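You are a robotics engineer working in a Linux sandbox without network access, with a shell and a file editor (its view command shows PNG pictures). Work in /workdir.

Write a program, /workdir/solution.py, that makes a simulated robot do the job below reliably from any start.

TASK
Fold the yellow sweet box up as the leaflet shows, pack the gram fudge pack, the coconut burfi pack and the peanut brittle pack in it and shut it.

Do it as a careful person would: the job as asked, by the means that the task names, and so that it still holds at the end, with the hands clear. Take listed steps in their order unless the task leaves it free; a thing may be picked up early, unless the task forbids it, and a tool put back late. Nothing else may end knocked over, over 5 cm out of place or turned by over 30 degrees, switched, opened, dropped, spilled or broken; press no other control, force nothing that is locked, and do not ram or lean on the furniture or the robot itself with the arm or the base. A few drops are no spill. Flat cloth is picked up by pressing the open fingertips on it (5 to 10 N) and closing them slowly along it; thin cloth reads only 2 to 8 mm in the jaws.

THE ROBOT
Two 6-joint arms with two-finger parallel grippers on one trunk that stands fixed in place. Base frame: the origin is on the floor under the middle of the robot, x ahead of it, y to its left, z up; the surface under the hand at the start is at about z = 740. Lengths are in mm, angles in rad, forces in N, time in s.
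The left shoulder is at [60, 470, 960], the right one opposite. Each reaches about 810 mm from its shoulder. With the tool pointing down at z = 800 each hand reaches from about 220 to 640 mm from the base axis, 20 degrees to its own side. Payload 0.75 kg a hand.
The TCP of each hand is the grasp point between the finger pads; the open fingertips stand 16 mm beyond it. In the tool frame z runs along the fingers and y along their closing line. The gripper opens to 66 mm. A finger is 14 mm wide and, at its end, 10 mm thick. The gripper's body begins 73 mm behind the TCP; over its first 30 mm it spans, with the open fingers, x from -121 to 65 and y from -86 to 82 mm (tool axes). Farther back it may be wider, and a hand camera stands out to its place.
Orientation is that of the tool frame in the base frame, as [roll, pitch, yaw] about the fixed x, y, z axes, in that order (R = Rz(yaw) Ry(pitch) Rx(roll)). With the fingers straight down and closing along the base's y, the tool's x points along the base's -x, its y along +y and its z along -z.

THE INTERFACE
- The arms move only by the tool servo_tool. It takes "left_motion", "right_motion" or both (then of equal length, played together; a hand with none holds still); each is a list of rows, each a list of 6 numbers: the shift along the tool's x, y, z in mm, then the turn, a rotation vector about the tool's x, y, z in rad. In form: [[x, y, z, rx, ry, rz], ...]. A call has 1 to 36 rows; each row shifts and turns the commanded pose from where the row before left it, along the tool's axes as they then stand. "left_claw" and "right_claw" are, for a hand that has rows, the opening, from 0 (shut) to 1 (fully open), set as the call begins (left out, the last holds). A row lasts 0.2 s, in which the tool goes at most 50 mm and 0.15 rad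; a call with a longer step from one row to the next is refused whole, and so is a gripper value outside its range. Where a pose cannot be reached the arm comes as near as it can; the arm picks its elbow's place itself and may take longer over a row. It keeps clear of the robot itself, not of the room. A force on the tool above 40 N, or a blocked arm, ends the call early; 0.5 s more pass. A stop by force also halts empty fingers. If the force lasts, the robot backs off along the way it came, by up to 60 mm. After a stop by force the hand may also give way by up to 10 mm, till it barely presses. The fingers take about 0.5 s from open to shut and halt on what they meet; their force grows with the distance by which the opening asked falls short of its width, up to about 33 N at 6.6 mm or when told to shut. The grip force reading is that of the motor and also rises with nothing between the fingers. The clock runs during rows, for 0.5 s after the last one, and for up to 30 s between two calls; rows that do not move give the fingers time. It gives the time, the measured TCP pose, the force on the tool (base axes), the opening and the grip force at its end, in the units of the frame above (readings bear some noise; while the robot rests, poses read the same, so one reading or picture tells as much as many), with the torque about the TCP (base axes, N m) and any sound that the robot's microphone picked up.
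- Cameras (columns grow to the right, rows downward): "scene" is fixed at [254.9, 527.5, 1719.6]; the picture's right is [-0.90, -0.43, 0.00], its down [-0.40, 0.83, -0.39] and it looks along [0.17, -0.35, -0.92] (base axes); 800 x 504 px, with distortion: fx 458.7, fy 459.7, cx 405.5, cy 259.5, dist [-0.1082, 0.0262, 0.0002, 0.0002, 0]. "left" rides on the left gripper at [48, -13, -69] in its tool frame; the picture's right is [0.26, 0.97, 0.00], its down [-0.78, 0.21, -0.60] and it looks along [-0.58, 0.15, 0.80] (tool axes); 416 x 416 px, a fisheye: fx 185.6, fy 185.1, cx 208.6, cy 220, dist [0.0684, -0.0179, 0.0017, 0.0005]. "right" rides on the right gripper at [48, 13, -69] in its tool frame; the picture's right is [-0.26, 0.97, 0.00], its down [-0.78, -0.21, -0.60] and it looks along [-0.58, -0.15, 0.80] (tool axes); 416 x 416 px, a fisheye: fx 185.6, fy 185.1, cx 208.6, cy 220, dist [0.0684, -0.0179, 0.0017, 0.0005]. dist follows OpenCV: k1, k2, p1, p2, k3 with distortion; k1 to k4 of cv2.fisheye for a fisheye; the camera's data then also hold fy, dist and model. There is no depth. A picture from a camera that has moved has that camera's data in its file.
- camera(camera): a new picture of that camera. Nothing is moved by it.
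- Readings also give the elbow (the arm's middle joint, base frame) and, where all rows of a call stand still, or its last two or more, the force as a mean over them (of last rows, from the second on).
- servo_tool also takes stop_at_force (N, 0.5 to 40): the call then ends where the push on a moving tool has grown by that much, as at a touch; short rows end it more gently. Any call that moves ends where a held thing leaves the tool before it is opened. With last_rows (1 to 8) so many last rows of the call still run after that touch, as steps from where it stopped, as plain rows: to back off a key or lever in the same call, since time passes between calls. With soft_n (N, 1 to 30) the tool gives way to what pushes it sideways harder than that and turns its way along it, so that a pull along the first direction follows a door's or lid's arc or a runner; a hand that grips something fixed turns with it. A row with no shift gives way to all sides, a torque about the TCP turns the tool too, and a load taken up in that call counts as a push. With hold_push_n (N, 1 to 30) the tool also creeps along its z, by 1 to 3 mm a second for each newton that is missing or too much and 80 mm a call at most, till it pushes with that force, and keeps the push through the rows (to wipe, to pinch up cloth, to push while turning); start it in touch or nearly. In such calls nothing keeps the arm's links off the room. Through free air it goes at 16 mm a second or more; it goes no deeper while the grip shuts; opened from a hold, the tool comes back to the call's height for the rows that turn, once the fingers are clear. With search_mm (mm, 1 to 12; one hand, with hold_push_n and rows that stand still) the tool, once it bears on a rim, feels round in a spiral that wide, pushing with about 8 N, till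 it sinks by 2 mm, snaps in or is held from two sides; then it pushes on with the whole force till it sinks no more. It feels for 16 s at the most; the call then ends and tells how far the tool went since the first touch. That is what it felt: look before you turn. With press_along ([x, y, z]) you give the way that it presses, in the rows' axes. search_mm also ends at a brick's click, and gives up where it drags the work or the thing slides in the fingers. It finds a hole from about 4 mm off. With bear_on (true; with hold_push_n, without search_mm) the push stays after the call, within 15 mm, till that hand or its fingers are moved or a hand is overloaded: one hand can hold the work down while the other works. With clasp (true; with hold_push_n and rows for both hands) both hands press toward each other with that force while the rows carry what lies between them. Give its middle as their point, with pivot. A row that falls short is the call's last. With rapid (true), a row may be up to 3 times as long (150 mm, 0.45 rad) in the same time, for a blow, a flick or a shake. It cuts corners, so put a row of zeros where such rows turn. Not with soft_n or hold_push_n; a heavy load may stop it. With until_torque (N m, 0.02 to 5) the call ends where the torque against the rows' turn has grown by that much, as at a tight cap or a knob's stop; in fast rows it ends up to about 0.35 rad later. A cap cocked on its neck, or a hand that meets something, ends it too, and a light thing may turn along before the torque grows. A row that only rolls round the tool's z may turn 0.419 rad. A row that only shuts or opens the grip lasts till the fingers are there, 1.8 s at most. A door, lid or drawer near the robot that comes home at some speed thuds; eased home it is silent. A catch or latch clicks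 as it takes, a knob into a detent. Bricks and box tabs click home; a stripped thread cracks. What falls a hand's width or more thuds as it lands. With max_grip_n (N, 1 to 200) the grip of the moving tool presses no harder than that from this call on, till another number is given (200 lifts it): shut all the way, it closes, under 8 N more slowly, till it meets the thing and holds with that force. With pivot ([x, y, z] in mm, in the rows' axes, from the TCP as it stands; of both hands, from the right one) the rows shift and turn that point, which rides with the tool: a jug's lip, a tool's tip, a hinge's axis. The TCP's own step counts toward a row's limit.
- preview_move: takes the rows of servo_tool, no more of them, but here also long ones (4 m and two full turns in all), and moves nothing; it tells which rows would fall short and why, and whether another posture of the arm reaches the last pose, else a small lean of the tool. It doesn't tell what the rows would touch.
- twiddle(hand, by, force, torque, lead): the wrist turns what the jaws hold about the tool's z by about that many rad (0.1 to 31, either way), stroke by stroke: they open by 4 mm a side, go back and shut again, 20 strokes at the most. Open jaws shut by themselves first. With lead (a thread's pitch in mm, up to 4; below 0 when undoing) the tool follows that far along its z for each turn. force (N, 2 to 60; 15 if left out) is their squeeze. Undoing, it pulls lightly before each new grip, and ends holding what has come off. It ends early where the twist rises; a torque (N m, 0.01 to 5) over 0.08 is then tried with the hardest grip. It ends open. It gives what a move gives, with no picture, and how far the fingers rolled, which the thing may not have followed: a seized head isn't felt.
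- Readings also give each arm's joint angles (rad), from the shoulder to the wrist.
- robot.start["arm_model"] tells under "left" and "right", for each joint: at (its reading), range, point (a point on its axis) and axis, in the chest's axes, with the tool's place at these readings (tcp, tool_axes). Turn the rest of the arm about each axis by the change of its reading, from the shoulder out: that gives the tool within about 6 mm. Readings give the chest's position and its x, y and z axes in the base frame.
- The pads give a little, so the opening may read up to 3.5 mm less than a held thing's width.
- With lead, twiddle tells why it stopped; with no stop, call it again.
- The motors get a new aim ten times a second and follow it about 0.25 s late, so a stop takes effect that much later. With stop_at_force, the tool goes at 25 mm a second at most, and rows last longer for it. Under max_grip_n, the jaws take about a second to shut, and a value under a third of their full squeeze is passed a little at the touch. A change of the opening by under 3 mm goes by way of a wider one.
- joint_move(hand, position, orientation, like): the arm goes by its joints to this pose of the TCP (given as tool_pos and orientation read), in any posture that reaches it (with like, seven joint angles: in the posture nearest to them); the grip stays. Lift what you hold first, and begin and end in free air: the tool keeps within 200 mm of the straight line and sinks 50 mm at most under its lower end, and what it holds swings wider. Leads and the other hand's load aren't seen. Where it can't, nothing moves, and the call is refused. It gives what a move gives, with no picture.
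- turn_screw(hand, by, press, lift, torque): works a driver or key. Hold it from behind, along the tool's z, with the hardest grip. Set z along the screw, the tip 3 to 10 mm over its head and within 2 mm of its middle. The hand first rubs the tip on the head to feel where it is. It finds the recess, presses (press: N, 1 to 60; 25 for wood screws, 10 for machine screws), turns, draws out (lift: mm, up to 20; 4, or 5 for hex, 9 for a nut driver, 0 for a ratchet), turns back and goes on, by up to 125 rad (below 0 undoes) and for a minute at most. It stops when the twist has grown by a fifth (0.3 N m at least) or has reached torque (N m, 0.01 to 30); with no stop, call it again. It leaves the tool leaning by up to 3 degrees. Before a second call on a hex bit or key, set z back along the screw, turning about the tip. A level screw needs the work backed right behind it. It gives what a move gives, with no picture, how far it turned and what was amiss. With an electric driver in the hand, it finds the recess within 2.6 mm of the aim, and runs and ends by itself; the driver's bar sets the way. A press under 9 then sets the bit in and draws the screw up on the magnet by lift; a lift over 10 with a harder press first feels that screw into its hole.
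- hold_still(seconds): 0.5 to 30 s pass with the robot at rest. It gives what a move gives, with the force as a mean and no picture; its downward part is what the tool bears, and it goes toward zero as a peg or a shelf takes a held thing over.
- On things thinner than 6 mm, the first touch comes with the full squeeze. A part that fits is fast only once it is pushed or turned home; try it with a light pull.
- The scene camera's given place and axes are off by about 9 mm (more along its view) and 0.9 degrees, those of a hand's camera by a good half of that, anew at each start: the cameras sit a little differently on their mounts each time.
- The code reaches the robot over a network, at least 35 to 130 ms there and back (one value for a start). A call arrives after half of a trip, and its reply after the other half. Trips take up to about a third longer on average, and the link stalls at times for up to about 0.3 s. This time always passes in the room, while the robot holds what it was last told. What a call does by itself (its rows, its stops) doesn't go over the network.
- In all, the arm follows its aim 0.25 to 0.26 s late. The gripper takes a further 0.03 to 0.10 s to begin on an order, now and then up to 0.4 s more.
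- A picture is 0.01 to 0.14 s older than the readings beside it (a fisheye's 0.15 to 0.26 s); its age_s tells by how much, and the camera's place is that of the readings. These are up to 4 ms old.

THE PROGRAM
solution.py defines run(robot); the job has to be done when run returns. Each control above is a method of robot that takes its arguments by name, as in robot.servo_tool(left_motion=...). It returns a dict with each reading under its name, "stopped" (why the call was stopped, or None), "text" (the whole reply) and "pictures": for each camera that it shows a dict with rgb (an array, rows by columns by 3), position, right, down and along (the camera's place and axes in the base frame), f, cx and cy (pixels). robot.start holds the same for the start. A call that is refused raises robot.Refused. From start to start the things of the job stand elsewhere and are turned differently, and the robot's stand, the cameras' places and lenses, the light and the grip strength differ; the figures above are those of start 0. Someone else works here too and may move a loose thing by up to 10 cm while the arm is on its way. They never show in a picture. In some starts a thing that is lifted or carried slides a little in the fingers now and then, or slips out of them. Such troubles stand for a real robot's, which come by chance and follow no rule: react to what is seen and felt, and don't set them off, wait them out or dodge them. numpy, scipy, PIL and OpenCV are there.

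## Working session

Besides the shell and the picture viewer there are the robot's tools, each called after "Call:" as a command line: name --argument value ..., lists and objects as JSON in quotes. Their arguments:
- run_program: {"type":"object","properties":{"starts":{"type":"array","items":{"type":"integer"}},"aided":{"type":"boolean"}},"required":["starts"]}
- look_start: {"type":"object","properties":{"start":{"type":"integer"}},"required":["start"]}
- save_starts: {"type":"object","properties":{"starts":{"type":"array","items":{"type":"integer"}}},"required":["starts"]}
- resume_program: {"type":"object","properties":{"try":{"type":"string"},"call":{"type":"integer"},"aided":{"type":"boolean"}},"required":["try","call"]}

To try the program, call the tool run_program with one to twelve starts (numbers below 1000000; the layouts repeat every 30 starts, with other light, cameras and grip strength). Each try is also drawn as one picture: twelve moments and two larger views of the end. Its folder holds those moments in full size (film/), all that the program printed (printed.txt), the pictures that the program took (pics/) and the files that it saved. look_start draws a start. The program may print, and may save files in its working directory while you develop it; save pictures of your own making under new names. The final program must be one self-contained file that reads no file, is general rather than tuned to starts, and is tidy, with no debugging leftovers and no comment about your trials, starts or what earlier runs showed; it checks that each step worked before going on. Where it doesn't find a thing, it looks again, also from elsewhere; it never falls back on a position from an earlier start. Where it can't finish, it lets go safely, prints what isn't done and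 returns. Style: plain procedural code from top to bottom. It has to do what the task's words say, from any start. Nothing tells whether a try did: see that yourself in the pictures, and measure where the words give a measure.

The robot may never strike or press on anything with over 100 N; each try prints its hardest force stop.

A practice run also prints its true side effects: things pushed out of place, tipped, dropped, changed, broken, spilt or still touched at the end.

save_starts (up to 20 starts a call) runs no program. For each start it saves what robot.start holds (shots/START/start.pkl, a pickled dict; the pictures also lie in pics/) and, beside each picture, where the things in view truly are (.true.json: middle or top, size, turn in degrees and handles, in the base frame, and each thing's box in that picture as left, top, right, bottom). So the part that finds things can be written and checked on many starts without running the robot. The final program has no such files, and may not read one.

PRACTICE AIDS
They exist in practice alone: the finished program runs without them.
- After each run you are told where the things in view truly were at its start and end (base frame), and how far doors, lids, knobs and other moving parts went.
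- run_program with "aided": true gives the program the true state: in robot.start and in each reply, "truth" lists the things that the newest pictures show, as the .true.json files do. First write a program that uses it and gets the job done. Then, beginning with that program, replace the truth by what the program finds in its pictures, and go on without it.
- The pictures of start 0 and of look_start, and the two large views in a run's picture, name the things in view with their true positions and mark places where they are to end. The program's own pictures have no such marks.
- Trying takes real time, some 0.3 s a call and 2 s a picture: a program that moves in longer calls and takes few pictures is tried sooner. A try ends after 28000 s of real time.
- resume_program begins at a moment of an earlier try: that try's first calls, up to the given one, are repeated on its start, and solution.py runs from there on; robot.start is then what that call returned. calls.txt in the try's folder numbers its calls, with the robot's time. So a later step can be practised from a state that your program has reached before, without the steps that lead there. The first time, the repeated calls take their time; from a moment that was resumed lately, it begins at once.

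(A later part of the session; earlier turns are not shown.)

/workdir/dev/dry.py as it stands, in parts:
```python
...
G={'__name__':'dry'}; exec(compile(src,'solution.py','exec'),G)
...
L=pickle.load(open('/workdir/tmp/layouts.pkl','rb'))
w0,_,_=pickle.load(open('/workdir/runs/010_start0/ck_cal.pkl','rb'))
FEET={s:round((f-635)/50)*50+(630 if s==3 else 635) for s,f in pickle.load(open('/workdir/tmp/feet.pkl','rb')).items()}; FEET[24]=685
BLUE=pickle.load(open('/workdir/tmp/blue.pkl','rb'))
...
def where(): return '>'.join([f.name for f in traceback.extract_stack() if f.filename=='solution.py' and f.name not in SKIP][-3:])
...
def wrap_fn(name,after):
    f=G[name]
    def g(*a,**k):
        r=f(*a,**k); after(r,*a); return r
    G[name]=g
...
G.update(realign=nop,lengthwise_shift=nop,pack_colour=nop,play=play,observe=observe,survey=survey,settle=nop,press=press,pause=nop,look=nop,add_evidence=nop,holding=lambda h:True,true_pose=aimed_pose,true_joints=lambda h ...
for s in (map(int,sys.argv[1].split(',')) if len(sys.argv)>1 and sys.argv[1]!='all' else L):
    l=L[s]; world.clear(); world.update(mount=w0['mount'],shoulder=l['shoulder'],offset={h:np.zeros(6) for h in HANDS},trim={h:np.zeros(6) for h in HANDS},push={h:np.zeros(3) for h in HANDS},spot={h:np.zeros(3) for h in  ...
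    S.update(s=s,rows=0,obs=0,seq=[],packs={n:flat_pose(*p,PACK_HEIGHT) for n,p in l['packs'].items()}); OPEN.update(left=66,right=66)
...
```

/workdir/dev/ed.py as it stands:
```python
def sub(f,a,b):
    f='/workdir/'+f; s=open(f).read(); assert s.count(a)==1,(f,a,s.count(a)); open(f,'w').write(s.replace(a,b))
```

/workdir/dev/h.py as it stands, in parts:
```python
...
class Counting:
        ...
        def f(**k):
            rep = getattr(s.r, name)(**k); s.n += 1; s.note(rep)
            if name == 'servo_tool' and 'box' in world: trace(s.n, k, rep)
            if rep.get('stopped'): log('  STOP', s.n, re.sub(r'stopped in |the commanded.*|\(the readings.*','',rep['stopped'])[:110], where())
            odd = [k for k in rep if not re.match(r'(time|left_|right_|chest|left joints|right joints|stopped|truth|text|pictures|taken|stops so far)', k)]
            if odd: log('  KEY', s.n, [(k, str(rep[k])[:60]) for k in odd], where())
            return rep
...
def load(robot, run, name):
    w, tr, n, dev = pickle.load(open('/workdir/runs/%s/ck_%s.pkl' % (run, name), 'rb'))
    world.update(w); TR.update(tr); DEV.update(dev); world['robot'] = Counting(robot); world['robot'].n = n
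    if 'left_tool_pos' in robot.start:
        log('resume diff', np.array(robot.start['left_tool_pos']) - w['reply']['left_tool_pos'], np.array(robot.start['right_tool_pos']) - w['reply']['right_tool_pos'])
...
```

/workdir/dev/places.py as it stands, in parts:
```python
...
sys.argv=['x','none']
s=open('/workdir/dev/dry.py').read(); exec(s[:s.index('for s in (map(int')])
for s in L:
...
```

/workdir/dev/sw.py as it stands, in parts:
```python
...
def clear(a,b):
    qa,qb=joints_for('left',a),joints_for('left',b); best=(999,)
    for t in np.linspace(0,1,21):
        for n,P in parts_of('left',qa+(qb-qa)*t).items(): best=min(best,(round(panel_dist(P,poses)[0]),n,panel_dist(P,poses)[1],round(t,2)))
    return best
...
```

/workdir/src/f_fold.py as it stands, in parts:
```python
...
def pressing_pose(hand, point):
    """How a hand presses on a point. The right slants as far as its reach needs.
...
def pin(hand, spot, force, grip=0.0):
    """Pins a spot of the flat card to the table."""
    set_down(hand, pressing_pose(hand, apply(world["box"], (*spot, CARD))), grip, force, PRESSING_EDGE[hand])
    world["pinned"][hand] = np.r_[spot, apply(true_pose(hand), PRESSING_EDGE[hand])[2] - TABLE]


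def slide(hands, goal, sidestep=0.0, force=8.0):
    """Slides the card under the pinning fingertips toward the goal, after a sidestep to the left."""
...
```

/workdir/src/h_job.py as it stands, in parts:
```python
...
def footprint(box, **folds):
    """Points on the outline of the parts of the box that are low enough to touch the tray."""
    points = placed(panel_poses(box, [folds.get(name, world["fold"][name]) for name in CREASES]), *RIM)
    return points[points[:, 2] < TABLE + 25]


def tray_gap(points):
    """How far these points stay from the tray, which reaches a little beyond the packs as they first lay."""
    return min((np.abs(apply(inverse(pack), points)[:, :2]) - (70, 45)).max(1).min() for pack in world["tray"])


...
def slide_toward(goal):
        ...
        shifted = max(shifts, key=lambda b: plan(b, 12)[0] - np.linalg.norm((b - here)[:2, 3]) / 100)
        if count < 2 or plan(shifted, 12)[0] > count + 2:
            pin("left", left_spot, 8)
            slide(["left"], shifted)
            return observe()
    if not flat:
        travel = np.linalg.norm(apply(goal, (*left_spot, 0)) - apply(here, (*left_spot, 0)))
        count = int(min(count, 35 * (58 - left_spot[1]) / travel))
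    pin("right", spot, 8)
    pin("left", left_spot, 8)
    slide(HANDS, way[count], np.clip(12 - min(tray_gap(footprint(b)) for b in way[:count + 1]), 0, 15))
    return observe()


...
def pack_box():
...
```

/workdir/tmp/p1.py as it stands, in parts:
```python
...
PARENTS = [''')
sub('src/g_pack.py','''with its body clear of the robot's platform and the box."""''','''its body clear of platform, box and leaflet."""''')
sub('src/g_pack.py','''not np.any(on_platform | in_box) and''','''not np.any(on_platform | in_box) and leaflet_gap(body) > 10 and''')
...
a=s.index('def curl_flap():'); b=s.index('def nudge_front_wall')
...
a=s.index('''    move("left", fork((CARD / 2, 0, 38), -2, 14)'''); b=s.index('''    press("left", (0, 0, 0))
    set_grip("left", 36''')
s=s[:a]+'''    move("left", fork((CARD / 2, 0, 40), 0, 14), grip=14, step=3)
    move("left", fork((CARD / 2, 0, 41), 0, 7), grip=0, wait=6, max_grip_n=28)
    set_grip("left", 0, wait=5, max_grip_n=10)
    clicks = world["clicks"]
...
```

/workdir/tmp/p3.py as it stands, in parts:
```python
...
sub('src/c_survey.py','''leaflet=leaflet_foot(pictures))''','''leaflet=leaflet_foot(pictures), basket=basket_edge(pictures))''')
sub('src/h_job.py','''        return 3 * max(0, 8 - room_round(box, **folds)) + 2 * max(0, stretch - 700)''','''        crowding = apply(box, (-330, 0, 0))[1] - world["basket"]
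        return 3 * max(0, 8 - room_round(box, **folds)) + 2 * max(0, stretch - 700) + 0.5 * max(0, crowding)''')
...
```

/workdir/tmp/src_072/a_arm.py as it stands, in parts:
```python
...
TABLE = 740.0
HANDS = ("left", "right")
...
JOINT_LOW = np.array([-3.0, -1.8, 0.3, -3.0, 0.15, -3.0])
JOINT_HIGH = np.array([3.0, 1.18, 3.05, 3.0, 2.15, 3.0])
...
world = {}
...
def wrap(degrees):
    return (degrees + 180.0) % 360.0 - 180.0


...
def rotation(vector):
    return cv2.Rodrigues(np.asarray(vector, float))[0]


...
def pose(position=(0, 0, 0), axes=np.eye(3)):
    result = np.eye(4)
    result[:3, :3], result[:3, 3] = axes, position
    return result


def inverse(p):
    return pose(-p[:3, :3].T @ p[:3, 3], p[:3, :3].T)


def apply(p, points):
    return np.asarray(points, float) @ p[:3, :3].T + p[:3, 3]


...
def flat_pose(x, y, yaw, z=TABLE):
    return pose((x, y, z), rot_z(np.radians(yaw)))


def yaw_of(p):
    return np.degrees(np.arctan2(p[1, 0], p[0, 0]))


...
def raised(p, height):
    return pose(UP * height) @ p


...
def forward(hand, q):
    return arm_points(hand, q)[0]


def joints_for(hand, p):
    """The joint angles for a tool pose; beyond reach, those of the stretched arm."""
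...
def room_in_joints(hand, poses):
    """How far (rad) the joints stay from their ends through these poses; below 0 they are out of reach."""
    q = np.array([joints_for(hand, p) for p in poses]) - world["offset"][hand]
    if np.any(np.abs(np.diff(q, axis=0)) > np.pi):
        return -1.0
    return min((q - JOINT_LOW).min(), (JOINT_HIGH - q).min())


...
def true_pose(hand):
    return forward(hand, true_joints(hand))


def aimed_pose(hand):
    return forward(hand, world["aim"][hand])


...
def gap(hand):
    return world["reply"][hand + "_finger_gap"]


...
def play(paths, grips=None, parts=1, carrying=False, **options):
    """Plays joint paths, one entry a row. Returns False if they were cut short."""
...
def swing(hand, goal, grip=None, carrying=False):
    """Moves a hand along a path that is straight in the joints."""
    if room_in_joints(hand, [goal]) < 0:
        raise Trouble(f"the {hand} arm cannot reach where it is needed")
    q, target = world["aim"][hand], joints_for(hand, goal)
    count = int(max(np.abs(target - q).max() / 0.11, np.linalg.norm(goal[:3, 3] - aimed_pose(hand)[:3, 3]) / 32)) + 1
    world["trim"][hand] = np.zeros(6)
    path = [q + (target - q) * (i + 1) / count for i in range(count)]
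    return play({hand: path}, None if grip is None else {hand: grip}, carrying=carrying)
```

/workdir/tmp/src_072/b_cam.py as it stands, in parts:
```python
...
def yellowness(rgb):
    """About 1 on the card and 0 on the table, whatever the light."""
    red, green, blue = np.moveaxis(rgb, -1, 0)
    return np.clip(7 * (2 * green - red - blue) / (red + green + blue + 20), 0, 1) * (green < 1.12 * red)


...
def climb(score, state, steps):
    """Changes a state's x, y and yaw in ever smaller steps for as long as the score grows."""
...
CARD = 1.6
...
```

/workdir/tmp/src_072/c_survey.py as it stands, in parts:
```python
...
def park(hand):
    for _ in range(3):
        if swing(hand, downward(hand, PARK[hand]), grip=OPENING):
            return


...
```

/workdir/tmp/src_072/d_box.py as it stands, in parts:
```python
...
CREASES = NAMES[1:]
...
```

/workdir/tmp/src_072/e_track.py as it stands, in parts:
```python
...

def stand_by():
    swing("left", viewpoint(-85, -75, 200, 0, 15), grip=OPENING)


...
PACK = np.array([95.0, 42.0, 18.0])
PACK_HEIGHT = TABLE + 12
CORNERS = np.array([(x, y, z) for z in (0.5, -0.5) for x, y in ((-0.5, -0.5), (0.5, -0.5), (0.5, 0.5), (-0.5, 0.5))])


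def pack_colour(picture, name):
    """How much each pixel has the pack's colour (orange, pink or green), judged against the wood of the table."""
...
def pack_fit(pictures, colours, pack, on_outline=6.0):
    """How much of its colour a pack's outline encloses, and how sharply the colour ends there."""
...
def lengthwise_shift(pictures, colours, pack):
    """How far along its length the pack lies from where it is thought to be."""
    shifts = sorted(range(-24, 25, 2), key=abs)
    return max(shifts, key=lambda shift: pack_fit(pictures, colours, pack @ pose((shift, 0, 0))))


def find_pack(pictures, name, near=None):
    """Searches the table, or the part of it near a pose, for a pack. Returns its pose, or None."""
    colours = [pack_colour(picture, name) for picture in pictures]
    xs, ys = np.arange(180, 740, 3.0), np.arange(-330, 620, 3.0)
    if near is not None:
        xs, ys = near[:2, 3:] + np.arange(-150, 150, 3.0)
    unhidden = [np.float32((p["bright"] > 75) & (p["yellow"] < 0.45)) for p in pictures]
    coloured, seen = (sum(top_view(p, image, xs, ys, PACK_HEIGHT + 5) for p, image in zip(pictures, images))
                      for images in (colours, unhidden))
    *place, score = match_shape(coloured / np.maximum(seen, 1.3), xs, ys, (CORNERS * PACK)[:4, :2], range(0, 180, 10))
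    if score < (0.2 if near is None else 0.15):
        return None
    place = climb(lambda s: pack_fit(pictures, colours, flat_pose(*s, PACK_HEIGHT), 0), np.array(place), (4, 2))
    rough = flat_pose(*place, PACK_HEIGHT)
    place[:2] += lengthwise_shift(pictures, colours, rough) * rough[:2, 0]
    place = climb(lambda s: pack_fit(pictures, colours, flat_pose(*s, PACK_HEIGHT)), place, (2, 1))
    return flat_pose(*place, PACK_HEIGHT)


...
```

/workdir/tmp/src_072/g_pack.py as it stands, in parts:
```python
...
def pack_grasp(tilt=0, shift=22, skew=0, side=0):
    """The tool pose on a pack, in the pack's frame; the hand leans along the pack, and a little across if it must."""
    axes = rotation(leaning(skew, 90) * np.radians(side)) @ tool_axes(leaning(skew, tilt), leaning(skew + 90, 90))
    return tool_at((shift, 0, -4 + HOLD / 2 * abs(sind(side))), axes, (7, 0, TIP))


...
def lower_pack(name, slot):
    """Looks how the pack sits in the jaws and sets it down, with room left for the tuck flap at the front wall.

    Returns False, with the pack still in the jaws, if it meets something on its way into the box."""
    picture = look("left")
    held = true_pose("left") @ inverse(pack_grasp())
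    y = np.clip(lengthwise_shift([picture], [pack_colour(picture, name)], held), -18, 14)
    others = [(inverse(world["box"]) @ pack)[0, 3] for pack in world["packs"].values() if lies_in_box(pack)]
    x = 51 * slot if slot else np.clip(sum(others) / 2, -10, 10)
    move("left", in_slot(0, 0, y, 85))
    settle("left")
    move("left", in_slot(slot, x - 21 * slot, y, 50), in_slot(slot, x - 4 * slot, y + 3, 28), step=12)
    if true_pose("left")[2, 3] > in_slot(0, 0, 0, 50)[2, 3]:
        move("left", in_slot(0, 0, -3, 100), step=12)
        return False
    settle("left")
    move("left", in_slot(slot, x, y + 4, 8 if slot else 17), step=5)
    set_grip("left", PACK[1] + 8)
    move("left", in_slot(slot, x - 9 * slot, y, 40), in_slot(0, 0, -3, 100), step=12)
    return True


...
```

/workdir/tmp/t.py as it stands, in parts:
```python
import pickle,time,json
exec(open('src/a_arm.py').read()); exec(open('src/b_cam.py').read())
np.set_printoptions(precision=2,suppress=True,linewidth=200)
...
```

```bash
cd /workdir && for s in 32 75 76 42; do echo "== $s"; awk '/carry_box/{n++} n>=2' runs/072_start$s/log.txt | sed -E 's/pack_box>//; s/ z 75[0-9] tilt 0//; s/ERR/E/; s/lw=[0-9]+ //; s/b=[0-9]+ //; s/the held thing left the tool;/LEFT/' | cut -c1-120; done
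```

```text
== 32
  KEY 736 [('left hand out of reach, approached as far as the arm can', "row 1 (row 1: the arm can't take that pose from
33 c745 t1520 carry_box (404 341 -65) rw=92 A 0.98 E 0 0 -0
  pack04 c752 take gram (434 -57 166) E -2 0 1
  pack05 c775 take gram (320 40 63) E -1 2 -1 z 749 tilt 0
  held c786 0 true [ 1.  -0.1 -2.9]
34 c805 t1615 pack_box (402 345 -66) lid=-5 rw=92 A 0.98 E 1 2 -0
  pack06 c805 pack_box gram (384 392 24) E 1 0 -1
  pack07 c812 take coconut (413 -129 160) E -2 0 -0
  pack08 c835 take coconut (319 40 63) E -3 1 -1 z 749 tilt 0
  held c846 -4 true [-0.8  0.1 -1.4]
35 c865 t1709 pack_box (403 344 -66) lid=-4 rw=95 A 0.96 E 2 2 -0 rw=95/89
  pack09 c865 pack_box coconut (425 296 26) E 1 -1 1
  pack10 c872 take peanut (392 -201 164) E -1 1 -0
  pack11 c893 take peanut (322 38 63) E -2 1 -0 z 749 tilt 0
  STOP 902 row 8 (left hand): LEFT  put_in
36 c913 t1790 pack_box (403 345 -66) lid=-5 rw=96 A 0.98 E 2 2 0 rw=96/89
  pack12 c913 pack_box peanut (282 252 118) E -13 -9 -0 z 761 tilt 90
  pack13 c920 take peanut (299 263 134) E 4 2 16 z 761 tilt 90
  STOP 923 row 5 (left hand): the force on the tool passed its limit at 40 N  put_in>take
37 c933 t1826 pack_box (405 341 -65) lid=-3 rw=95 A 0.97 E -0 3 0 rw=95/89
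  pack14 c933 pack_box peanut (290 254 131) E -5 -7 13 z 761 tilt 90
  pack15 c940 take peanut (298 262 133) E 3 1 15 z 761 tilt 90
  held c951 -8 true [1.3 0.1 7.1]
38 c969 t1886 pack_box (405 336 -64) lid=-6 rw=96 A 0.95 E 3 2 -0 rw=96/89
  pack16 c969 pack_box peanut (413 333 28) E 13 -9 1 z 763 tilt 90
39 c989 t1934 bend_tuck (404 336 -64) t=59 rw=95 A 0.94 E 0 2 -0 rw=95/89
40 c1019 t2001 shut_lid (406 339 -65) lid=88 t=94 rw=95 A 1.08 E 3 4 -1 t=94/88
END c1027 t2020 f=85 lid=91 t=88 lo=90 lt=95 li=85 lfe=90 lbe=90 ro=90 rt=92 ri=87 rfe=90 rbe=90 rw=89 | box [407, 330, 
== 75
31 c689 t1422 carry_box (403 339 -65) lid=-7 rw=97 A 0.98 E 1 -0 1
  pack04 c696 take gram (477 -75 108) E -1 2 0
  pack05 c719 take gram (323 37 64) E 2 -1 0 z 749 tilt 0
  STOP 726 row 4 (left hand): LEFT  put_in>take
32 c735 t1494 pack_box (403 339 -65) lid=-7 rw=97 A 1.01 E 1 -0 1
  pack06 c735 pack_box gram None 
  pack07 c743 find_packs gram (318 39 63) E -1 2 1 z 749 tilt 0
  pack08 c750 take gram (321 35 63) E 2 -2 1 z 749 tilt 0
  STOP 757 row 4 (left hand): LEFT  put_in>take
33 c766 t1544 pack_box (402 339 -65) lid=-6 rw=97 A 1.01 E 0 -0 1
  pack09 c766 pack_box gram None 
  pack10 c774 find_packs gram (312 38 61) E -1 3 -0 z 749 tilt 0
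  pack11 c781 take gram (315 33 61) E 2 -2 -0 z 749 tilt 0
  held c790 0 true [ 0.2 -1.6  1.1]
34 c810 t1614 pack_box (399 342 -67) lid=-5 rw=97 A 0.96 E 1 -0 -0
  pack12 c810 pack_box gram (380 390 25) E -2 -1 1
  pack13 c817 take coconut (404 -96 103) E -2 2 1
  pack14 c840 take coconut (321 37 63) E 1 -2 0 z 749 tilt 0
  held c849 0 true [-0.1 -1.1  1.1]
35 c869 t1704 pack_box (399 340 -66) lid=-5 rw=96 A 0.95 E 0 -1 1
  pack15 c869 pack_box coconut (423 294 24) E 2 -1 -0
  pack16 c876 take peanut (332 -116 106) E -1 2 0
  pack17 c899 take peanut (322 37 64) E 1 -2 0 z 749 tilt 0
  held c908 2 true [ 1.5 -1.6  0.2]
36 c926 t1789 pack_box (399 340 -66) lid=-4 rw=96 A 0.94 E -0 -1 1
  pack18 c926 pack_box peanut (404 344 25) E 0 -1 1
37 c945 t1837 bend_tuck (435 352 -67) lid=4 t=44 rw=96 A 0.91 E -0 -1 0
38 c974 t1902 shut_lid (428 350 -70) lid=89 t=94 rw=96 A 1.08 E 2 2 0
END c982 t1918 f=85 lid=91 t=88 lo=90 lt=95 li=84 lfe=90 lbe=90 ro=90 rt=89 ri=90 rfe=90 rbe=90 rw=93 | box [427, 347, 7
== 76
33 c750 t1498 carry_box (401 342 -65) lid=-5 rw=93 A 0.98 E 1 1 -0
  pack04 c757 take gram (585 -116 118) E -0 0 -0
  pack05 c779 take gram (361 42 59) E 1 1 -0 z 749 tilt 0
  held c790 2 true [ 1.7 -0.2 -2.8]
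34 c808 t1590 pack_box (399 344 -67) lid=-5 rw=91 A 0.97 E 2 3 -1
  pack06 c808 pack_box gram (383 393 23) E -0 1 -1
  pack07 c815 take coconut (517 -151 113) E -0 -1 -0
  STOP 823 row 8 (right hand): LEFT  bring_nearer>lay_down>swing
35 c832 t1624 pack_box (399 344 -67) lid=-5 rw=91 A 1.00 E 2 2 -1
  pack08 c832 pack_box coconut None 
  pack09 c840 find_packs coconut (501 -116 103) E 1 2 -1 z 755 tilt 3
  pack10 c847 take coconut (499 -117 104) E -1 1 -1 z 755 tilt 3
  pack11 c868 take coconut (360 40 60) E -0 -0 -1 z 749 tilt 0
  STOP 872 row 4 (left hand): LEFT  put_in>take
36 c881 t1696 pack_box (399 344 -67) lid=-5 rw=91 A 1.00 E 2 2 -1
  pack12 c881 pack_box coconut None 
  pack13 c889 find_packs coconut (359 42 60) E 1 1 0 z 749 tilt 0
  pack14 c896 take coconut (358 42 59) E -0 1 -0 z 749 tilt 0
  held c905 2 true [ 1.4 -0.4 -0.6]
37 c926 t1764 pack_box (400 344 -66) lid=-5 rw=88 A 0.95 E 2 2 -1
  pack15 c926 pack_box coconut (425 298 24) E 2 -1 0
  pack16 c933 take peanut (449 -182 118) E -1 1 0
  pack17 c953 take peanut (359 40 58) E -0 1 -1 z 749 tilt 0
  held c962 2 true [ 1.3 -0.4 -2. ]
38 c982 t1848 pack_box (400 344 -66) lid=-6 rw=88 A 0.95 E 2 2 -1
  pack18 c982 pack_box peanut (405 346 24) E 1 -1 0
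39 c995 t1889 fold_in (400 344 -66) lid=-7 rw=87 A 0.95 E 2 2 -0
40 c1008 t1929 fold_in (400 344 -66) lid=-6 rw=91 A 0.94 E 2 2 -0
41 c1028 t1979 bend_tuck (429 356 -67) lid=4 t=44 rw=91 A 0.93 E -0 1 0
42 c1058 t2044 shut_lid (421 356 -68) lid=89 t=93 rw=91 A 1.08 E 2 3 -1
END c1066 t2061 f=85 lid=91 t=89 lo=90 lt=95 li=84 lfe=90 lbe=90 ro=90 rt=93 ri=86 rfe=90 rbe=90 rw=90 | box [418, 352, 
== 42
31 c706 t1464 carry_box (401 341 -65) lid=-5 rw=92 A 0.98 E 1 1 0
  pack04 c713 take gram (466 -53 94) E -2 2 -1
  pack05 c734 take gram (318 75 65) E -1 1 -0 z 749 tilt 0
  held c745 2 true [ 1.3 -1.1 -3.1]
32 c762 t1555 pack_box (398 344 -66) lid=-5 rw=93 A 0.97 E 1 1 -0
  pack06 c762 pack_box gram (382 392 24) E -0 -1 -1
  pack07 c769 take coconut (391 -60 90) E -3 -1 -1
33 c784 t1588 pack_box (398 344 -66) lid=-5 rw=93 A 1.00 E 1 1 -0
  pack08 c784 pack_box coconut None 
  pack09 c792 find_packs coconut (434 -53 84) E -2 -1 0
  pack10 c799 take coconut (434 -53 84) E -2 -1 -0
  pack11 c820 take coconut (320 80 64) E -1 1 -1 z 749 tilt 0
  held c830 4 true [ 3.  -0.1 -2.4]
34 c849 t1686 pack_box (399 343 -66) lid=-5 rw=81 A 0.96 E 1 2 -1
  pack12 c849 pack_box coconut (426 297 26) E 1 -1 0
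  pack13 c856 take peanut (316 -64 94) E -3 -0 -1
  held c868 4 true [ 2.3 -0.4 -2.3]
35 c887 t1760 pack_box (400 343 -66) lid=-6 rw=79 A 0.96 E 2 2 -1
  pack14 c887 pack_box peanut (406 345 27) E 0 -0 2
36 c900 t1800 fold_in (400 344 -66) lid=-6 rw=88 A 0.96 E 2 1 -1
37 c918 t1849 bend_tuck (436 364 -65) lid=4 t=44 rw=90 A 0.94 E 1 1 -1
38 c947 t1913 shut_lid (430 364 -66) lid=89 t=93 rw=90 A 1.08 E 2 2 -1
END c955 t1932 f=85 lid=91 t=88 lo=90 lt=95 li=84 lfe=90 lbe=90 ro=90 rt=94 ri=86 rfe=90 rbe=90 rw=89 | box [431, 362, 7
```

```bash
cd /workdir && awk '/carry_box/{n++} n>=2' runs/072_start85/log.txt | sed -E 's/pack_box>//; s/ z 75[0-9] tilt 0//; s/ERR/E/' | cut -c1-120 | head -12; a=$(awk '/carry_box/{n++} n==2 && /^[0-9]/{print substr($2,2); exit}' runs/072_start85/log.txt); ./tr 072_start85 $((a+1)) $((a+18)) 110; grep -h "out of reach" runs/072_start*/log.txt | cut -c1-260
```

```text
31 c688 t1497 carry_box (401 342 -65) b=92 lid=-5 lw=93 rw=94 A 0.98 E 1 2 0
  pack04 c695 take gram (550 -10 93) E 0 -7 -1
  pack05 c718 take gram (459 139 5) E 0 1 -1 z 749 tilt 0
  held c727 2 true [ 1.3  0.8 -1.3]
32 c746 t1601 pack_box (400 344 -66) b=91 lid=-4 lw=92 rw=93 A 0.97 E 1 2 -1
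  pack06 c746 pack_box gram (382 392 23) E -1 0 0
  pack07 c753 take coconut (480 12 98) E -1 -2 -0
  pack08 c774 take coconut (321 138 128) E -1 0 -0 z 749 tilt 0
  held c784 0 true [ 0.1  1.3 -0.9]
33 c804 t1696 pack_box (401 343 -65) b=91 lid=-4 lw=92 rw=90 A 0.96 E 1 2 0
  pack09 c804 pack_box coconut (426 297 25) E 1 -1 0
  pack10 c811 take peanut (407 1 100) E -1 -0 -1
689 l swing 24 tip [148.8 -129. 205.7] miss [-1.1 0.9 1.7] F [-9.9 -3.4 -3.2] g 66.3 f=86 lid=-4 lw=91 ro=90 r
690 l swing 15 tip [260.1 43.1 109.4] miss [-0.7 0.6 4.9] F [-9.9 -9.3 1.2] g 60.0 b=90 lid=-4 ro=90 rt=94 ri=
693 l swing 2 tip [302. 25.2 85.5] miss [0.3 1.4 6.] F [-12.2 -8.6 2.7] g 60.0 f=86 b=90 lid=-4 ro=90 rt=94 ri
696 l take 3 tip [343.3 5.6 46.] miss [0.2 1.4 7.4] F [-13.5 -8.4 2.7] g 60.0 f=86 b=90 lid=-4 ro=90 rt=94 ri=
697 l settle 1 tip [344.8 6.2 39.5] miss [1.7 2. 0.8] F [0.9 1.6 3.7] g 60.0 f=86 b=90 lid=-4 ro=90 rt=94 ri=8
698 l settle 1 tip [343.1 4.7 35.9] miss [0. 0.5 -2.8] F [12.6 9. -4.8] g 60.0 f=86 b=90 lid=-4 ro=90 rt=94 ri
699 l settle 1 tip [341.4 3.2 34.8] miss [-1.7 -0.8 -3.9] F [14.8 10.6 -6.9] g 60.0 f=86 b=90 lid=-4 ro=90 rt=
700 l take 5 tip [362.9 -4.3 13.8] miss [-2. 0.2 1.1] F [-16.4 -10.6 4.1] g 60.0 f=86 b=90 lid=-4 ro=90 rt=94 
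701 l set_grip 3 tip [363.2 -4.3 14.2] miss [-1.6 0.1 1.6] F [-15.9 -10.9 4.4] g 41.4 f=86 b=90 lid=-4 ro=90 r
702 l take 4 tip [362.8 -6.3 66.5] miss [-2. -1.7 -6.2] F [-0.6 -0.1 -7.1] g 41.4 f=86 b=90 lid=-4 ro=90 rt=94
703 l swing 30 tip [203.4 -45.7 73.4] miss [1.1 3. 3.8] F [12. 2.1 -6.5] g 41.4 f=86 b=90 lid=-4 ro=90 rt=94 r
704 l lay_down 2 tip [201.4 -46.4 29.2] miss [-0.9 2.3 4.5] F [-7.6 -2.4 4.2] g 41.4 f=86 b=90 lid=-4 lfe=90 r
705 l settle 1 tip [202.4 -47.4 24.3] miss [0.1 1.2 -0.4] F [-8.1 -1.8 3.8] g 41.4 f=86 b=90 lid=-4 lfe=90 ro=
706 l settle 1 tip [201.8 -48.7 23.3] miss [-0.5 0. -1.3] F [-1.8 0.6 -6.2] g 41.4 f=86 b=90 lid=-4 lfe=90 ro=
  KEY 736 [('left hand out of reach, approached as far as the arm can', "row 1 (row 1: the arm can't take that pose from this posture")] turn_box>carry_box>set_grip
```

```bash
cd /workdir && cat > dev/dip.py <<'E'
import sys
arg=sys.argv[1]; sys.argv=['x',arg]
s=open('/workdir/dev/dry.py').read(); i=s.index('for s in (map(int'); exec(s[:i])
HELD={}
def play2(paths,grips=None,parts=1,carrying=False,**k):
    wh=where()
    for h,path in paths.items():
        if h in HELD and ('swing' in wh):
            P=np.array([apply(forward(h,q)@HELD[h],CORNERS*PACK) for q in path]); z=P[:,:,2].min(1)-TABLE
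            S['dips'].append('%s%s:%d/%d'%(h[0],'L' if 'lay' in wh else 'P',z.min(),len(path))+(' x%d'%P[:,:,0].mean(1).min() if P[:,:,0].mean(1).min()<world['edge']+30 else ''))
        world['aim'][h]=path[-1]
    if grips and max(grips.values())>45: [HELD.pop(h,0) for h in grips]
    return True
G['play']=play2
def took(r,hand,name,pack,grasp): HELD[hand]=inverse(grasp)
wrap_fn('take',took)
for s in (map(int,arg.split(',')) if arg!='all' else L):
    l=L[s]; world.clear(); world.update(mount=w0['mount'],shoulder=l['shoulder'],offset={h:np.zeros(6) for h in HANDS},trim={h:np.zeros(6) for h in HANDS},push={h:np.zeros(3) for h in HANDS},spot={h:np.zeros(3) for h in HANDS},aim=dict(l['q']),pinned={},clicks=0)
    S.update(s=s,rows=0,obs=0,seq=[],dips=[],packs={n:flat_pose(*p,PACK_HEIGHT) for n,p in l['packs'].items()})
    world.update(box=G['HOME'],fold={n:(0 if n in('lid','tuck') else 90) for n in CREASES},locked=set(),leaflet=FEET[s],edge=(FEET[s]-487)*(FEET[s]>720),basket=BLUE[s],packs=dict(S['packs']),tray=list(S['packs'].values()))
    park('left'); park('right'); G['stand_by']()
    pack_box(); print(s,'edge',world['edge'],*S['dips'],flush=True)
E
python3 dev/dip.py all
```

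```text
0 edge 0 rL:60/26 lP:72/8 rL:60/26 lP:72/8 rL:59/9 lP:72/8
1 edge 0 lP:83/5 rL:60/8 lP:71/7 rL:60/9 lP:71/7
2 edge 0 rL:60/19 lP:72/8 rL:60/19 lP:72/8 rL:60/20 lP:72/8
3 edge 0 rL:60/15 lP:72/8 rL:60/16 lP:72/8 lL:60/11 lP:66/16
4 edge 0 rL:60/8 lP:72/8 rL:60/7 lP:72/8 lP:78/7
5 edge 0 lL:60/11 lP:66/16 rL:60/12 lP:72/8 rL:60/13 lP:72/8
6 edge 248 rL:60/22 lP:72/8 rL:58/9 lP:72/8 rL:59/12 lP:69/11
7 edge 298 rL:58/12 lP:76/6 rL:58/19 lP:75/7 rL:59/21 lP:75/7
8 edge 248 rL:60/10 lP:72/8 rL:60/8 lP:72/8 rL:60/6 lP:72/8
9 edge 0 rL:60/9 lP:72/8 rL:60/7 lP:72/8 rL:60/10 lP:72/8
10 edge 0 lP:78/7 lL:59/10 lP:66/16 rL:60/21 lP:72/8
11 edge 0 rL:57/9 lP:72/8 rL:60/7 lP:72/8 rL:60/4 lP:72/8
12 edge 0 rL:59/9 lP:71/8 rL:60/8 lP:71/8 lP:65/41
13 edge 0 lP:76/9 rL:60/7 lP:71/8 rL:60/9 lP:71/8
14 edge 298 rL:60/12 lP:75/7 rL:60/10 lP:75/7 rL:60/8 lP:75/7
15 edge 0 rL:60/11 lP:72/8 rL:60/9 lP:72/8 rL:60/9 lP:72/8
16 edge 298 rL:50/14 lP:75/7 rL:59/13 lP:75/7 rL:60/14 lP:75/7
17 edge 0 rL:59/9 lP:73/7 rL:59/7 lP:73/7 lP:77/8
18 edge 298 rL:60/6 lP:75/7 rL:59/9 lP:76/6 rL:50/12 lP:76/6
19 edge 248 rL:60/9 lP:72/8 rL:60/11 lP:72/8 rL:60/13 lP:72/8
20 edge 0 rL:58/21 lP:72/8 rL:59/21 lP:72/8 rL:60/23 lP:72/8
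21 edge 0 lP:66/37 rL:60/6 lP:72/8 rL:57/9 lP:72/7
22 edge 248 rL:60/16 lP:72/8 rL:60/16 lP:72/8 lL:52/16 lP:65/20
23 edge 248 rL:60/9 lP:72/8 rL:60/11 lP:72/8 rL:60/13 lP:72/8
24 edge 0 lP:76/9 rL:60/20 lP:72/8 rL:60/21 lP:72/8
25 edge 0 lL:-20/30 lP:76/6 rL:58/8 lP:72/7 lP:65/39
26 edge 248 rL:60/17 lP:72/8 lL:44/18 lP:65/20 lL:38/20 lP:70/9
27 edge 248 rL:59/10 lP:72/8 rL:60/25 lP:72/8 rL:60/5 lP:72/8
28 edge 0 lL:47/19 lP:70/9 rL:60/12 lP:72/8 rL:60/12 lP:72/8
29 edge 298 lL:38/21 lP:70/9 lL:50/17 lP:70/9 rL:59/14 lP:75/7
```

```bash
cd /workdir && python3 - <<'E'
exec(open('dev/ed.py').read())
sub('src/a_arm.py','''    """Moves a hand along a path that is straight in the joints."""''','''    """Moves a hand along a path that is straight in the joints; what it carries sinks no lower than at the ends."""''')
sub('src/a_arm.py','''    return play({hand: path}, None if grip is None else {hand: grip}, carrying=carrying)
''','''    if carrying:
        lowest, way = min(goal[2, 3], aimed_pose(hand)[2, 3]), [forward(hand, q) for q in path]
        path = [joints_for(hand, raised(p, max(0, lowest - p[2, 3]))) for p in way]
    return play({hand: path}, None if grip is None else {hand: grip}, carrying=carrying)
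''')
sub('dev/dip.py',"len(path))+(","len(path))+'(%.2f %.2f)'%(min((np.array(path)-JOINT_LOW).min(),(JOINT_HIGH-np.array(path)).min()),np.abs(np.diff(path,axis=0)).max())*(h=='left' and 'lay' in wh)+(")
E
python3 dev/dip.py 25,26,28,29,22,16,18; cat dev/pk2.py; grep -h "STOP" runs/0{69,70,71,72}_start*/log.txt | grep -E "carry|pack_box" | sed -E 's/STOP [0-9]+//' | sort | uniq -c | sort -rn | cut -c1-170
```

```text
25 edge 0 lL:24/30(0.16 0.12) lP:76/6 rL:58/8 lP:72/7 lP:65/39
26 edge 248 rL:60/17 lP:72/8 lL:53/18(0.19 0.11) lP:65/20 lL:48/20(0.19 0.11) lP:70/9
28 edge 0 lL:50/19(0.17 0.11) lP:70/9 rL:60/12 lP:72/8 rL:60/12 lP:72/8
29 edge 298 lL:52/21(0.17 0.11) lP:70/9 lL:55/17(0.17 0.11) lP:70/9 rL:59/14 lP:75/7
22 edge 248 rL:60/16 lP:72/8 rL:60/16 lP:72/8 lL:56/16(0.21 0.11) lP:65/20
16 edge 298 rL:50/14 lP:75/7 rL:59/13 lP:75/7 rL:60/14 lP:75/7
18 edge 298 rL:60/6 lP:75/7 rL:59/9 lP:76/6 rL:56/12 lP:76/6
import sys; exec(open('/workdir/dev/off.py').read())
from PIL import Image
tiles=[]
for a in sys.argv[1:]:
    r,k=a.split(':'); o=pickle.load(open('/workdir/runs/%s/pk_%s.pkl'%(r,k),'rb')); world.update(o['cal'])
    p=o['pics'][0]; rgb=cv2.GaussianBlur(p['rgb'].astype(np.float32),(0,0),0.7); p.update(smooth=rgb,bright=rgb.max(-1),yellow=yellowness(rgb))
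    im=np.ascontiguousarray(p['rgb']); c=pack_colour(p,o['name'])
    table = top_view(p, p["smooth"], np.arange(280, 620, 8.0), np.arange(-220, 560, 8.0))
    wood = table[(table[..., 0] > 80) & (yellowness(table) < 0.3) & (table[..., 0] > 1.25 * table[..., 2])]
    t=o['truth']; T=o['bias']@flat_pose(*t['centre'][:2],t['yaw'],t['centre'][2])
    q=project(p,camera_of(p),apply(T,np.array([(35,0,9),(-35,0,9),(35,14,9),(-35,-14,9)]))).astype(int)
    print(a,len(wood),np.median(wood,0),[(rgb[v,u].round(),p['yellow'][v,u].round(2)) for u,v in q])
    tiles.append(np.vstack([im,np.dstack([np.uint8(255*c)]*3),np.dstack([np.uint8(255*np.clip(p['yellow'],0,1))]*3)]))
Image.fromarray(np.hstack(tiles)).save('/workdir/tmp/v.png')
      4    row 4 (left hand): the held thing left the tool;  pack_box>put_in>take
      3    row 4 (right hand): the held thing left the tool;  pack_box>bring_nearer>take
      2    row 3 (right hand): the held thing left the tool;  pack_box>bring_nearer>lay_down>swing
      1    row 8 (right hand): the held thing left the tool;  pack_box>bring_nearer>lay_down>swing
      1    row 8 (left hand): the held thing left the tool;  pack_box>put_in
      1    row 7 (left hand): the force on the tool passed its limit at 56 N  pack_box>put_in>lower_pack
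      1    row 7 (left hand): the force on the tool passed its limit at 48 N  pack_box>put_in>lower_pack
      1    row 6 (left hand): the force on the tool passed its limit at 45 N  pack_box>put_in>lower_pack
      1    row 6 (left hand): the force on the tool passed its limit at 41 N  pack_box>put_in>lower_pack
      1    row 5 (left hand): the force on the tool passed its limit at 40 N  pack_box>put_in>take
      1    row 16 (right hand): the held thing left the tool;  pack_box>bring_nearer>swing
```

```bash
cd /workdir && python3 - <<'E'
import pickle,numpy as np,cv2
ims=[]
for k in (12,13,15,16):
    d=pickle.load(open('runs/072_start32/pk_%02d.pkl'%k,'rb'))
    ims.append(np.vstack([p['rgb'] for p in d['pics'][:2]]))
cv2.imwrite('tmp/a.png',cv2.resize(np.hstack(ims)[...,::-1],None,fx=0.8,fy=0.8))
E
```

```text
(no output)
```

View /workdir/tmp/a.png

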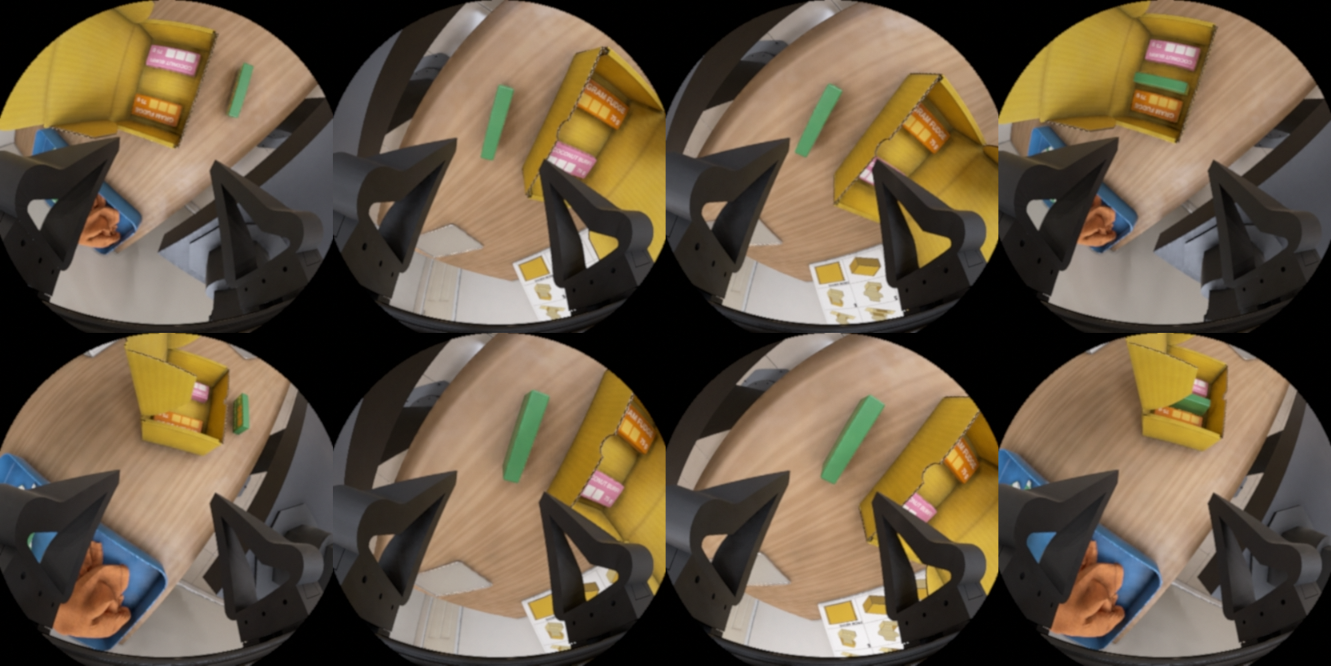

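```bash
cd /workdir && cat > dev/pk3.py <<'E'
import sys,glob; exec(open('/workdir/dev/off.py').read())
from multiprocessing import Pool
ON_EDGE=pose((0,0,7),rotation((np.pi/2,0,0)))
def one(f):
    o=pickle.load(open(f,'rb')); world.update(o['cal'])
    if o['found'] is None or o['truth'] is None or o['bias'] is None: return
    pics=o['pics']
    for p in pics:
        rgb=cv2.GaussianBlur(p['rgb'].astype(np.float32),(0,0),0.7); p.update(smooth=rgb,bright=rgb.max(-1),yellow=yellowness(rgb))
    colours=[pack_colour(p,o['name']) for p in pics]; F=o['found']; place=np.r_[F[:2,3],yaw_of(F)]
    t=o['truth']; T=o['bias']@flat_pose(*t['centre'][:2],t['yaw'],t['centre'][2])
    flat=pack_fit(pics,colours,F)
    fit=lambda s,k=6:pack_fit(pics,colours,flat_pose(*s,PACK_HEIGHT)@ON_EDGE,k)
    s=climb(fit,climb(lambda s:fit(s,0),place,(6,3)),(3,1))
    err=lambda s:'%.0f %.0f %.0f'%(*(s[:2]-T[:2,3]),wrap(2*(s[2]-yaw_of(T)))/2)
    return round(fit(s)/flat,2),f[14:],len(pics),t['tilt'],err(place),'|',err(s)
fs=sorted(sum([glob.glob('/workdir/runs/%s_start*/pk_*.pkl'%r) for r in sys.argv[1:]],[]))
R=sorted(filter(None,Pool(6).map(one,fs)),reverse=True)
print(len(R)); [print(*r) for r in R[:16]]; print([r[0] for r in R[::len(R)//10]])
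E
nproc; time python3 dev/pk3.py 071 072
```

```text
2
315
1.41 072_start32/pk_15.pkl 2 90 3 1 15 | 1 1 -1
1.4 072_start32/pk_13.pkl 2 90 4 2 16 | 1 1 0
1.34 072_start32/pk_14.pkl 2 90 -5 -7 13 | 1 1 -2
1.22 072_start32/pk_16.pkl 2 90 13 -9 1 | 2 -0 0
1.22 072_start32/pk_12.pkl 2 90 -13 -9 -0 | 1 2 -2
0.91 072_start59/pk_02.pkl 3 0 -6 -2 -15 | -8 -5 -0
0.88 072_start88/pk_01.pkl 3 0 1 1 0 | -7 -5 -1
0.86 072_start59/pk_01.pkl 3 0 4 3 2 | -2 -3 1
0.86 071_start40/pk_02.pkl 3 0 3 4 -2 | -3 -5 -6
0.86 071_start36/pk_16.pkl 2 0 1 -5 0 | -7 -18 9
0.85 072_start35/pk_01.pkl 3 0 4 2 0 | 1 0 -0
0.84 072_start56/pk_01.pkl 3 0 1 4 0 | -5 0 3
0.84 072_start37/pk_01.pkl 3 0 0 2 0 | 0 -5 -1
0.84 071_start34/pk_03.pkl 3 0 0 3 -2 | -1 -3 -5
0.83 071_start54/pk_01.pkl 3 0 3 3 1 | 2 -5 -0
0.83 071_start40/pk_03.pkl 3 0 3 2 -0 | -1 -7 -3
[np.float32(1.41), np.float32(0.77), np.float32(0.73), np.float32(0.7), np.float32(0.67), np.float32(0.64), np.float32(0.62), np.float32(0.6), np.float32(0.58), np.float32(0.55), np.float32(0.5)]
real	0m38.632s
user	1m12.744s
sys	0m3.126s
```

```bash
cd /workdir && python3 - <<'E'
exec(open('dev/ed.py').read())
sub('src/e_track.py','''PACK_HEIGHT = TABLE + 12
''','''PACK_HEIGHT = TABLE + 12
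ON_FACE, ON_EDGE = np.eye(4), pose((0, 0, 7), rotation((np.pi / 2, 0, 0)))
''')
sub('src/e_track.py','''def find_pack(pictures, name, near=None):
''','''def fit_pack(pictures, colours, place, lie):
    """The score, x, y and yaw of the best fit near a place, for a pack that lies on its face or on its edge."""
    def fit(s, on_outline=6.0):
        return pack_fit(pictures, colours, flat_pose(*s, PACK_HEIGHT) @ lie, on_outline)

    place = climb(lambda s: fit(s, 0), np.array(place), (4, 2))
    rough = flat_pose(*place, PACK_HEIGHT) @ lie
    place[:2] += lengthwise_shift(pictures, colours, rough) * rough[:2, 0]
    place = climb(fit, place, (2, 1))
    return fit(place), *place


def find_pack(pictures, name, near=None):
''')
sub('src/e_track.py','''    place = climb(lambda s: pack_fit(pictures, colours, flat_pose(*s, PACK_HEIGHT), 0), np.array(place), (4, 2))
    rough = flat_pose(*place, PACK_HEIGHT)
    place[:2] += lengthwise_shift(pictures, colours, rough) * rough[:2, 0]
    place = climb(lambda s: pack_fit(pictures, colours, flat_pose(*s, PACK_HEIGHT)), place, (2, 1))
    return flat_pose(*place, PACK_HEIGHT)
''','''    _, *place = max(fit_pack(pictures, colours, place, lie) for lie in (ON_FACE, ON_EDGE))
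    return flat_pose(*place, PACK_HEIGHT)
''')
sub('src/g_pack.py','''    held = true_pose("left") @ inverse(pack_grasp())
''','''    held = true_pose("left") @ inverse(pack_grasp()) @ (ON_FACE if gap("left") > 30 else ON_EDGE)
''')
E
cat > dev/pk4.py <<'E'
import sys,glob; exec(open('/workdir/dev/off.py').read())
from multiprocessing import Pool
def prep(pics):
    for p in pics:
        rgb=cv2.GaussianBlur(p['rgb'].astype(np.float32),(0,0),0.7); p.update(smooth=rgb,bright=rgb.max(-1),yellow=yellowness(rgb))
    return pics
def one(f):
    o=pickle.load(open(f,'rb')); world.update(o['cal'])
    if o['found'] is None or o['truth'] is None or o['bias'] is None: return
    F=o['found']; N=find_pack(prep(o['pics']),o['name'],o['near'])
    t=o['truth']; T=o['bias']@flat_pose(*t['centre'][:2],t['yaw'],t['centre'][2])
    err=lambda P:'%.0f %.0f %.0f'%(*(P-T)[:2,3],wrap(2*(yaw_of(P)-yaw_of(T)))/2)
    if N is None or np.abs(N-F).max()>0.01: return f[14:],t['tilt'],err(F),'|',N is not None and err(N)
fs=sorted(sum([glob.glob('/workdir/runs/%s_start*/pk_*.pkl'%r) for r in sys.argv[1:]],[]))
[print(*r) for r in filter(None,Pool(2).map(one,fs))]
o=pickle.load(open('/workdir/runs/072_start32/held_03.pkl','rb')); world.update(o['cal']); p=prep(o['pics'])
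print('held',o['true'],o['s'],lengthwise_shift(p,[pack_colour(p[0],'peanut brittle')],o['pack']@ON_EDGE))
E
awk 'length>120' src/*.py; time python3 dev/pk4.py 070 071 072; python3 dev/dry.py 11,25,10,5 n | grep -vFf tmp/d0.txt | cut -c1-150 | head -20
```

```text
070_start54/pk_05.pkl 3 29 -43 -14 | 24 -38 1
070_start54/pk_12.pkl 90 10 0 19 | 4 0 -2
072_start32/pk_12.pkl 90 -13 -9 -0 | -0 2 -3
072_start32/pk_13.pkl 90 4 2 16 | 1 1 0
072_start32/pk_14.pkl 90 -5 -7 13 | 1 2 -2
072_start32/pk_15.pkl 90 3 1 15 | 1 1 -1
072_start32/pk_16.pkl 90 13 -9 1 | 0 -1 0
held [1.31 0.1  7.08] -8 -2
11 ok rows 4320 obs 36 s(328 320 -87) s(440 320 -87) c(360 210 65) c(400 340 -65) b(320 60) b(320 60) b(320 40)
25 ok rows 4365 obs 36 s(328 325 -87) s(440 325 -87) c(360 210 65) c(400 340 -65) b(460 140) b(320 120)
10 ok rows 4561 obs 39 s(312 370 -87) s(370 370 -97) s(458 370 -111) s(448 370 -111) c(360 210 65) c(400 340 -65) b(320 60) b(320 40)
5 ok rows 4405 obs 37 s(312 330 -87) s(402 330 -87) s(440 330 -87) c(360 210 65) c(400 340 -65) b(320 60) b(320 40) b(320 40)
r move_box>slide_toward>slide fish/ground min 1 n 2 [11, 25]
r move_box>slide_toward>slide room min -4 n 3 [10]
r hold_box>pin>set_down fish/ground min 8 n 2 [25]
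l fold_side>fold_in fish/ground min 10 n 4 [11, 25, 10, 5]
l pack_box>bring_nearer>take room min 2 n 1 [25]
l bring_nearer>take>set_grip room min 2 n 1 [25]
r slide_toward>pin>set_down room min 1 n 1 [10]
l pin>set_down>swing fish/left wing min 9 n 1 [5]
real	1m39.854s
user	3m13.503s
sys	0m3.410s
```

```bash
cd /workdir && python3 - <<'E'
exec(open('dev/ed.py').read())
sub('src/h_job.py','''    pin("right", spot, 8)
    pin("left", left_spot, 8)
    slide(HANDS, way[count], np.clip(12 - min(tray_gap(footprint(b)) for b in way[:count + 1]), 0, 15))
''','''    sidestep = np.clip(12 - min(tray_gap(footprint(b)) for b in way[:count + 1]), 0, 15)
    in_reach = room_in_joints("right", [pressing_pose("right", apply(here, (*spot, CARD)) + (0, sidestep, 0))]) > 0
    pin("right", spot, 8)
    pin("left", left_spot, 8)
    slide(HANDS, way[count], sidestep if in_reach else 0)
''')
E
awk 'length>120' src/*.py; (python3 dev/dry.py 0,1,3,4,13,10 n > tmp/d1.txt &  python3 dev/dry.py 17,21,24,28,5,11 n > tmp/d2.txt; wait); cat tmp/d1.txt tmp/d2.txt | grep -E "ok rows|TROUBLE|room|^r " | cut -c1-150
```

```text
0 ok rows 4395 obs 36 s(328 320 -87) s(440 320 -87) c(360 210 65) c(400 340 -65) b(320 40) b(320 40) b(320 60)
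1 ok rows 4437 obs 38 s(332 340 -59) s(314 390 -84) s(390 357 -86) s(440 335 -87) c(335 230 65) c(400 340 -65) b(320 160) b(320 160)
3 ok rows 4575 obs 39 s(312 320 -124) s(312 324 -109) s(312 329 -91) s(414 330 -88) s(440 330 -87) c(360 210 65) c(400 340 -65) b(320 40) b(320 40) b(
4 ok rows 4484 obs 39 s(328 360 -87) s(406 360 -101) s(458 360 -111) s(448 360 -111) c(360 210 65) c(400 340 -65) b(320 60) b(320 60)
13 ok rows 4353 obs 37 s(328 355 -87) s(418 355 -98) s(456 355 -103) c(360 210 65) c(400 340 -65) b(320 80) b(320 80)
10 ok rows 4559 obs 39 s(312 370 -87) s(370 370 -97) s(458 370 -111) s(448 370 -111) c(360 210 65) c(400 340 -65) b(320 60) b(320 40)
r move_box>slide_toward>slide fish/ground min 1 n 2 [0, 1]
r move_box>slide_toward>slide room min 0 n 4 [3]
r hold_box>pin>set_down fish/ground min 5 n 2 [1]
r slide_toward>pin>set_down fish/ground min 3 n 1 [1]
r pack_box>bring_nearer>take room min 3 n 1 [4]
r bring_nearer>take>set_grip room min 3 n 1 [4]
r slide_toward>pin>set_down room min 1 n 1 [10]
17 ok rows 4338 obs 37 s(312 355 -87) s(391 346 -89) s(444 340 -91) c(360 210 65) c(400 340 -65) b(320 100) b(320 100)
21 ok rows 4444 obs 38 s(312 260 -106) s(312 323 -89) s(414 325 -87) s(440 325 -87) c(360 210 65) c(400 340 -65) b(320 60) b(320 120)
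24 ok rows 4311 obs 36 s(328 330 -87) s(440 325 -87) c(360 210 65) c(400 340 -65) b(320 40) b(320 40)
28 ok rows 4474 obs 37 s(328 310 -87) s(440 310 -87) c(360 210 65) c(400 340 -65) b(360 80) b(320 40) b(320 40)
5 ok rows 4405 obs 37 s(312 330 -87) s(402 330 -87) s(440 330 -87) c(360 210 65) c(400 340 -65) b(320 60) b(320 40) b(320 40)
11 ok rows 4320 obs 36 s(328 320 -87) s(440 320 -87) c(360 210 65) c(400 340 -65) b(320 60) b(320 60) b(320 40)
r park>swing room min 0 n 1 [17]
r hold_box>pin>set_down fish/ground min 6 n 4 [17]
r move_box>slide_toward>slide room min 0 n 3 [21, 24]
r move_box>slide_toward>slide fish/ground min 1 n 3 [21, 24, 11]
r slide_toward>pin>set_down fish/ground min 4 n 1 [21]
```

```bash
cd /workdir && cat src/[a-y]_*.py > solution.py && python3 -c "import ast;ast.parse(open('solution.py').read())" && python3 -m pyflakes solution.py 2>&1 | head -5; mkdir -p tmp/src_073 && cp src/*.py tmp/src_073/ && wc solution.py
```

```text
python3.13: No module named pyflakes
 2081 11999 94651 solution.py
```

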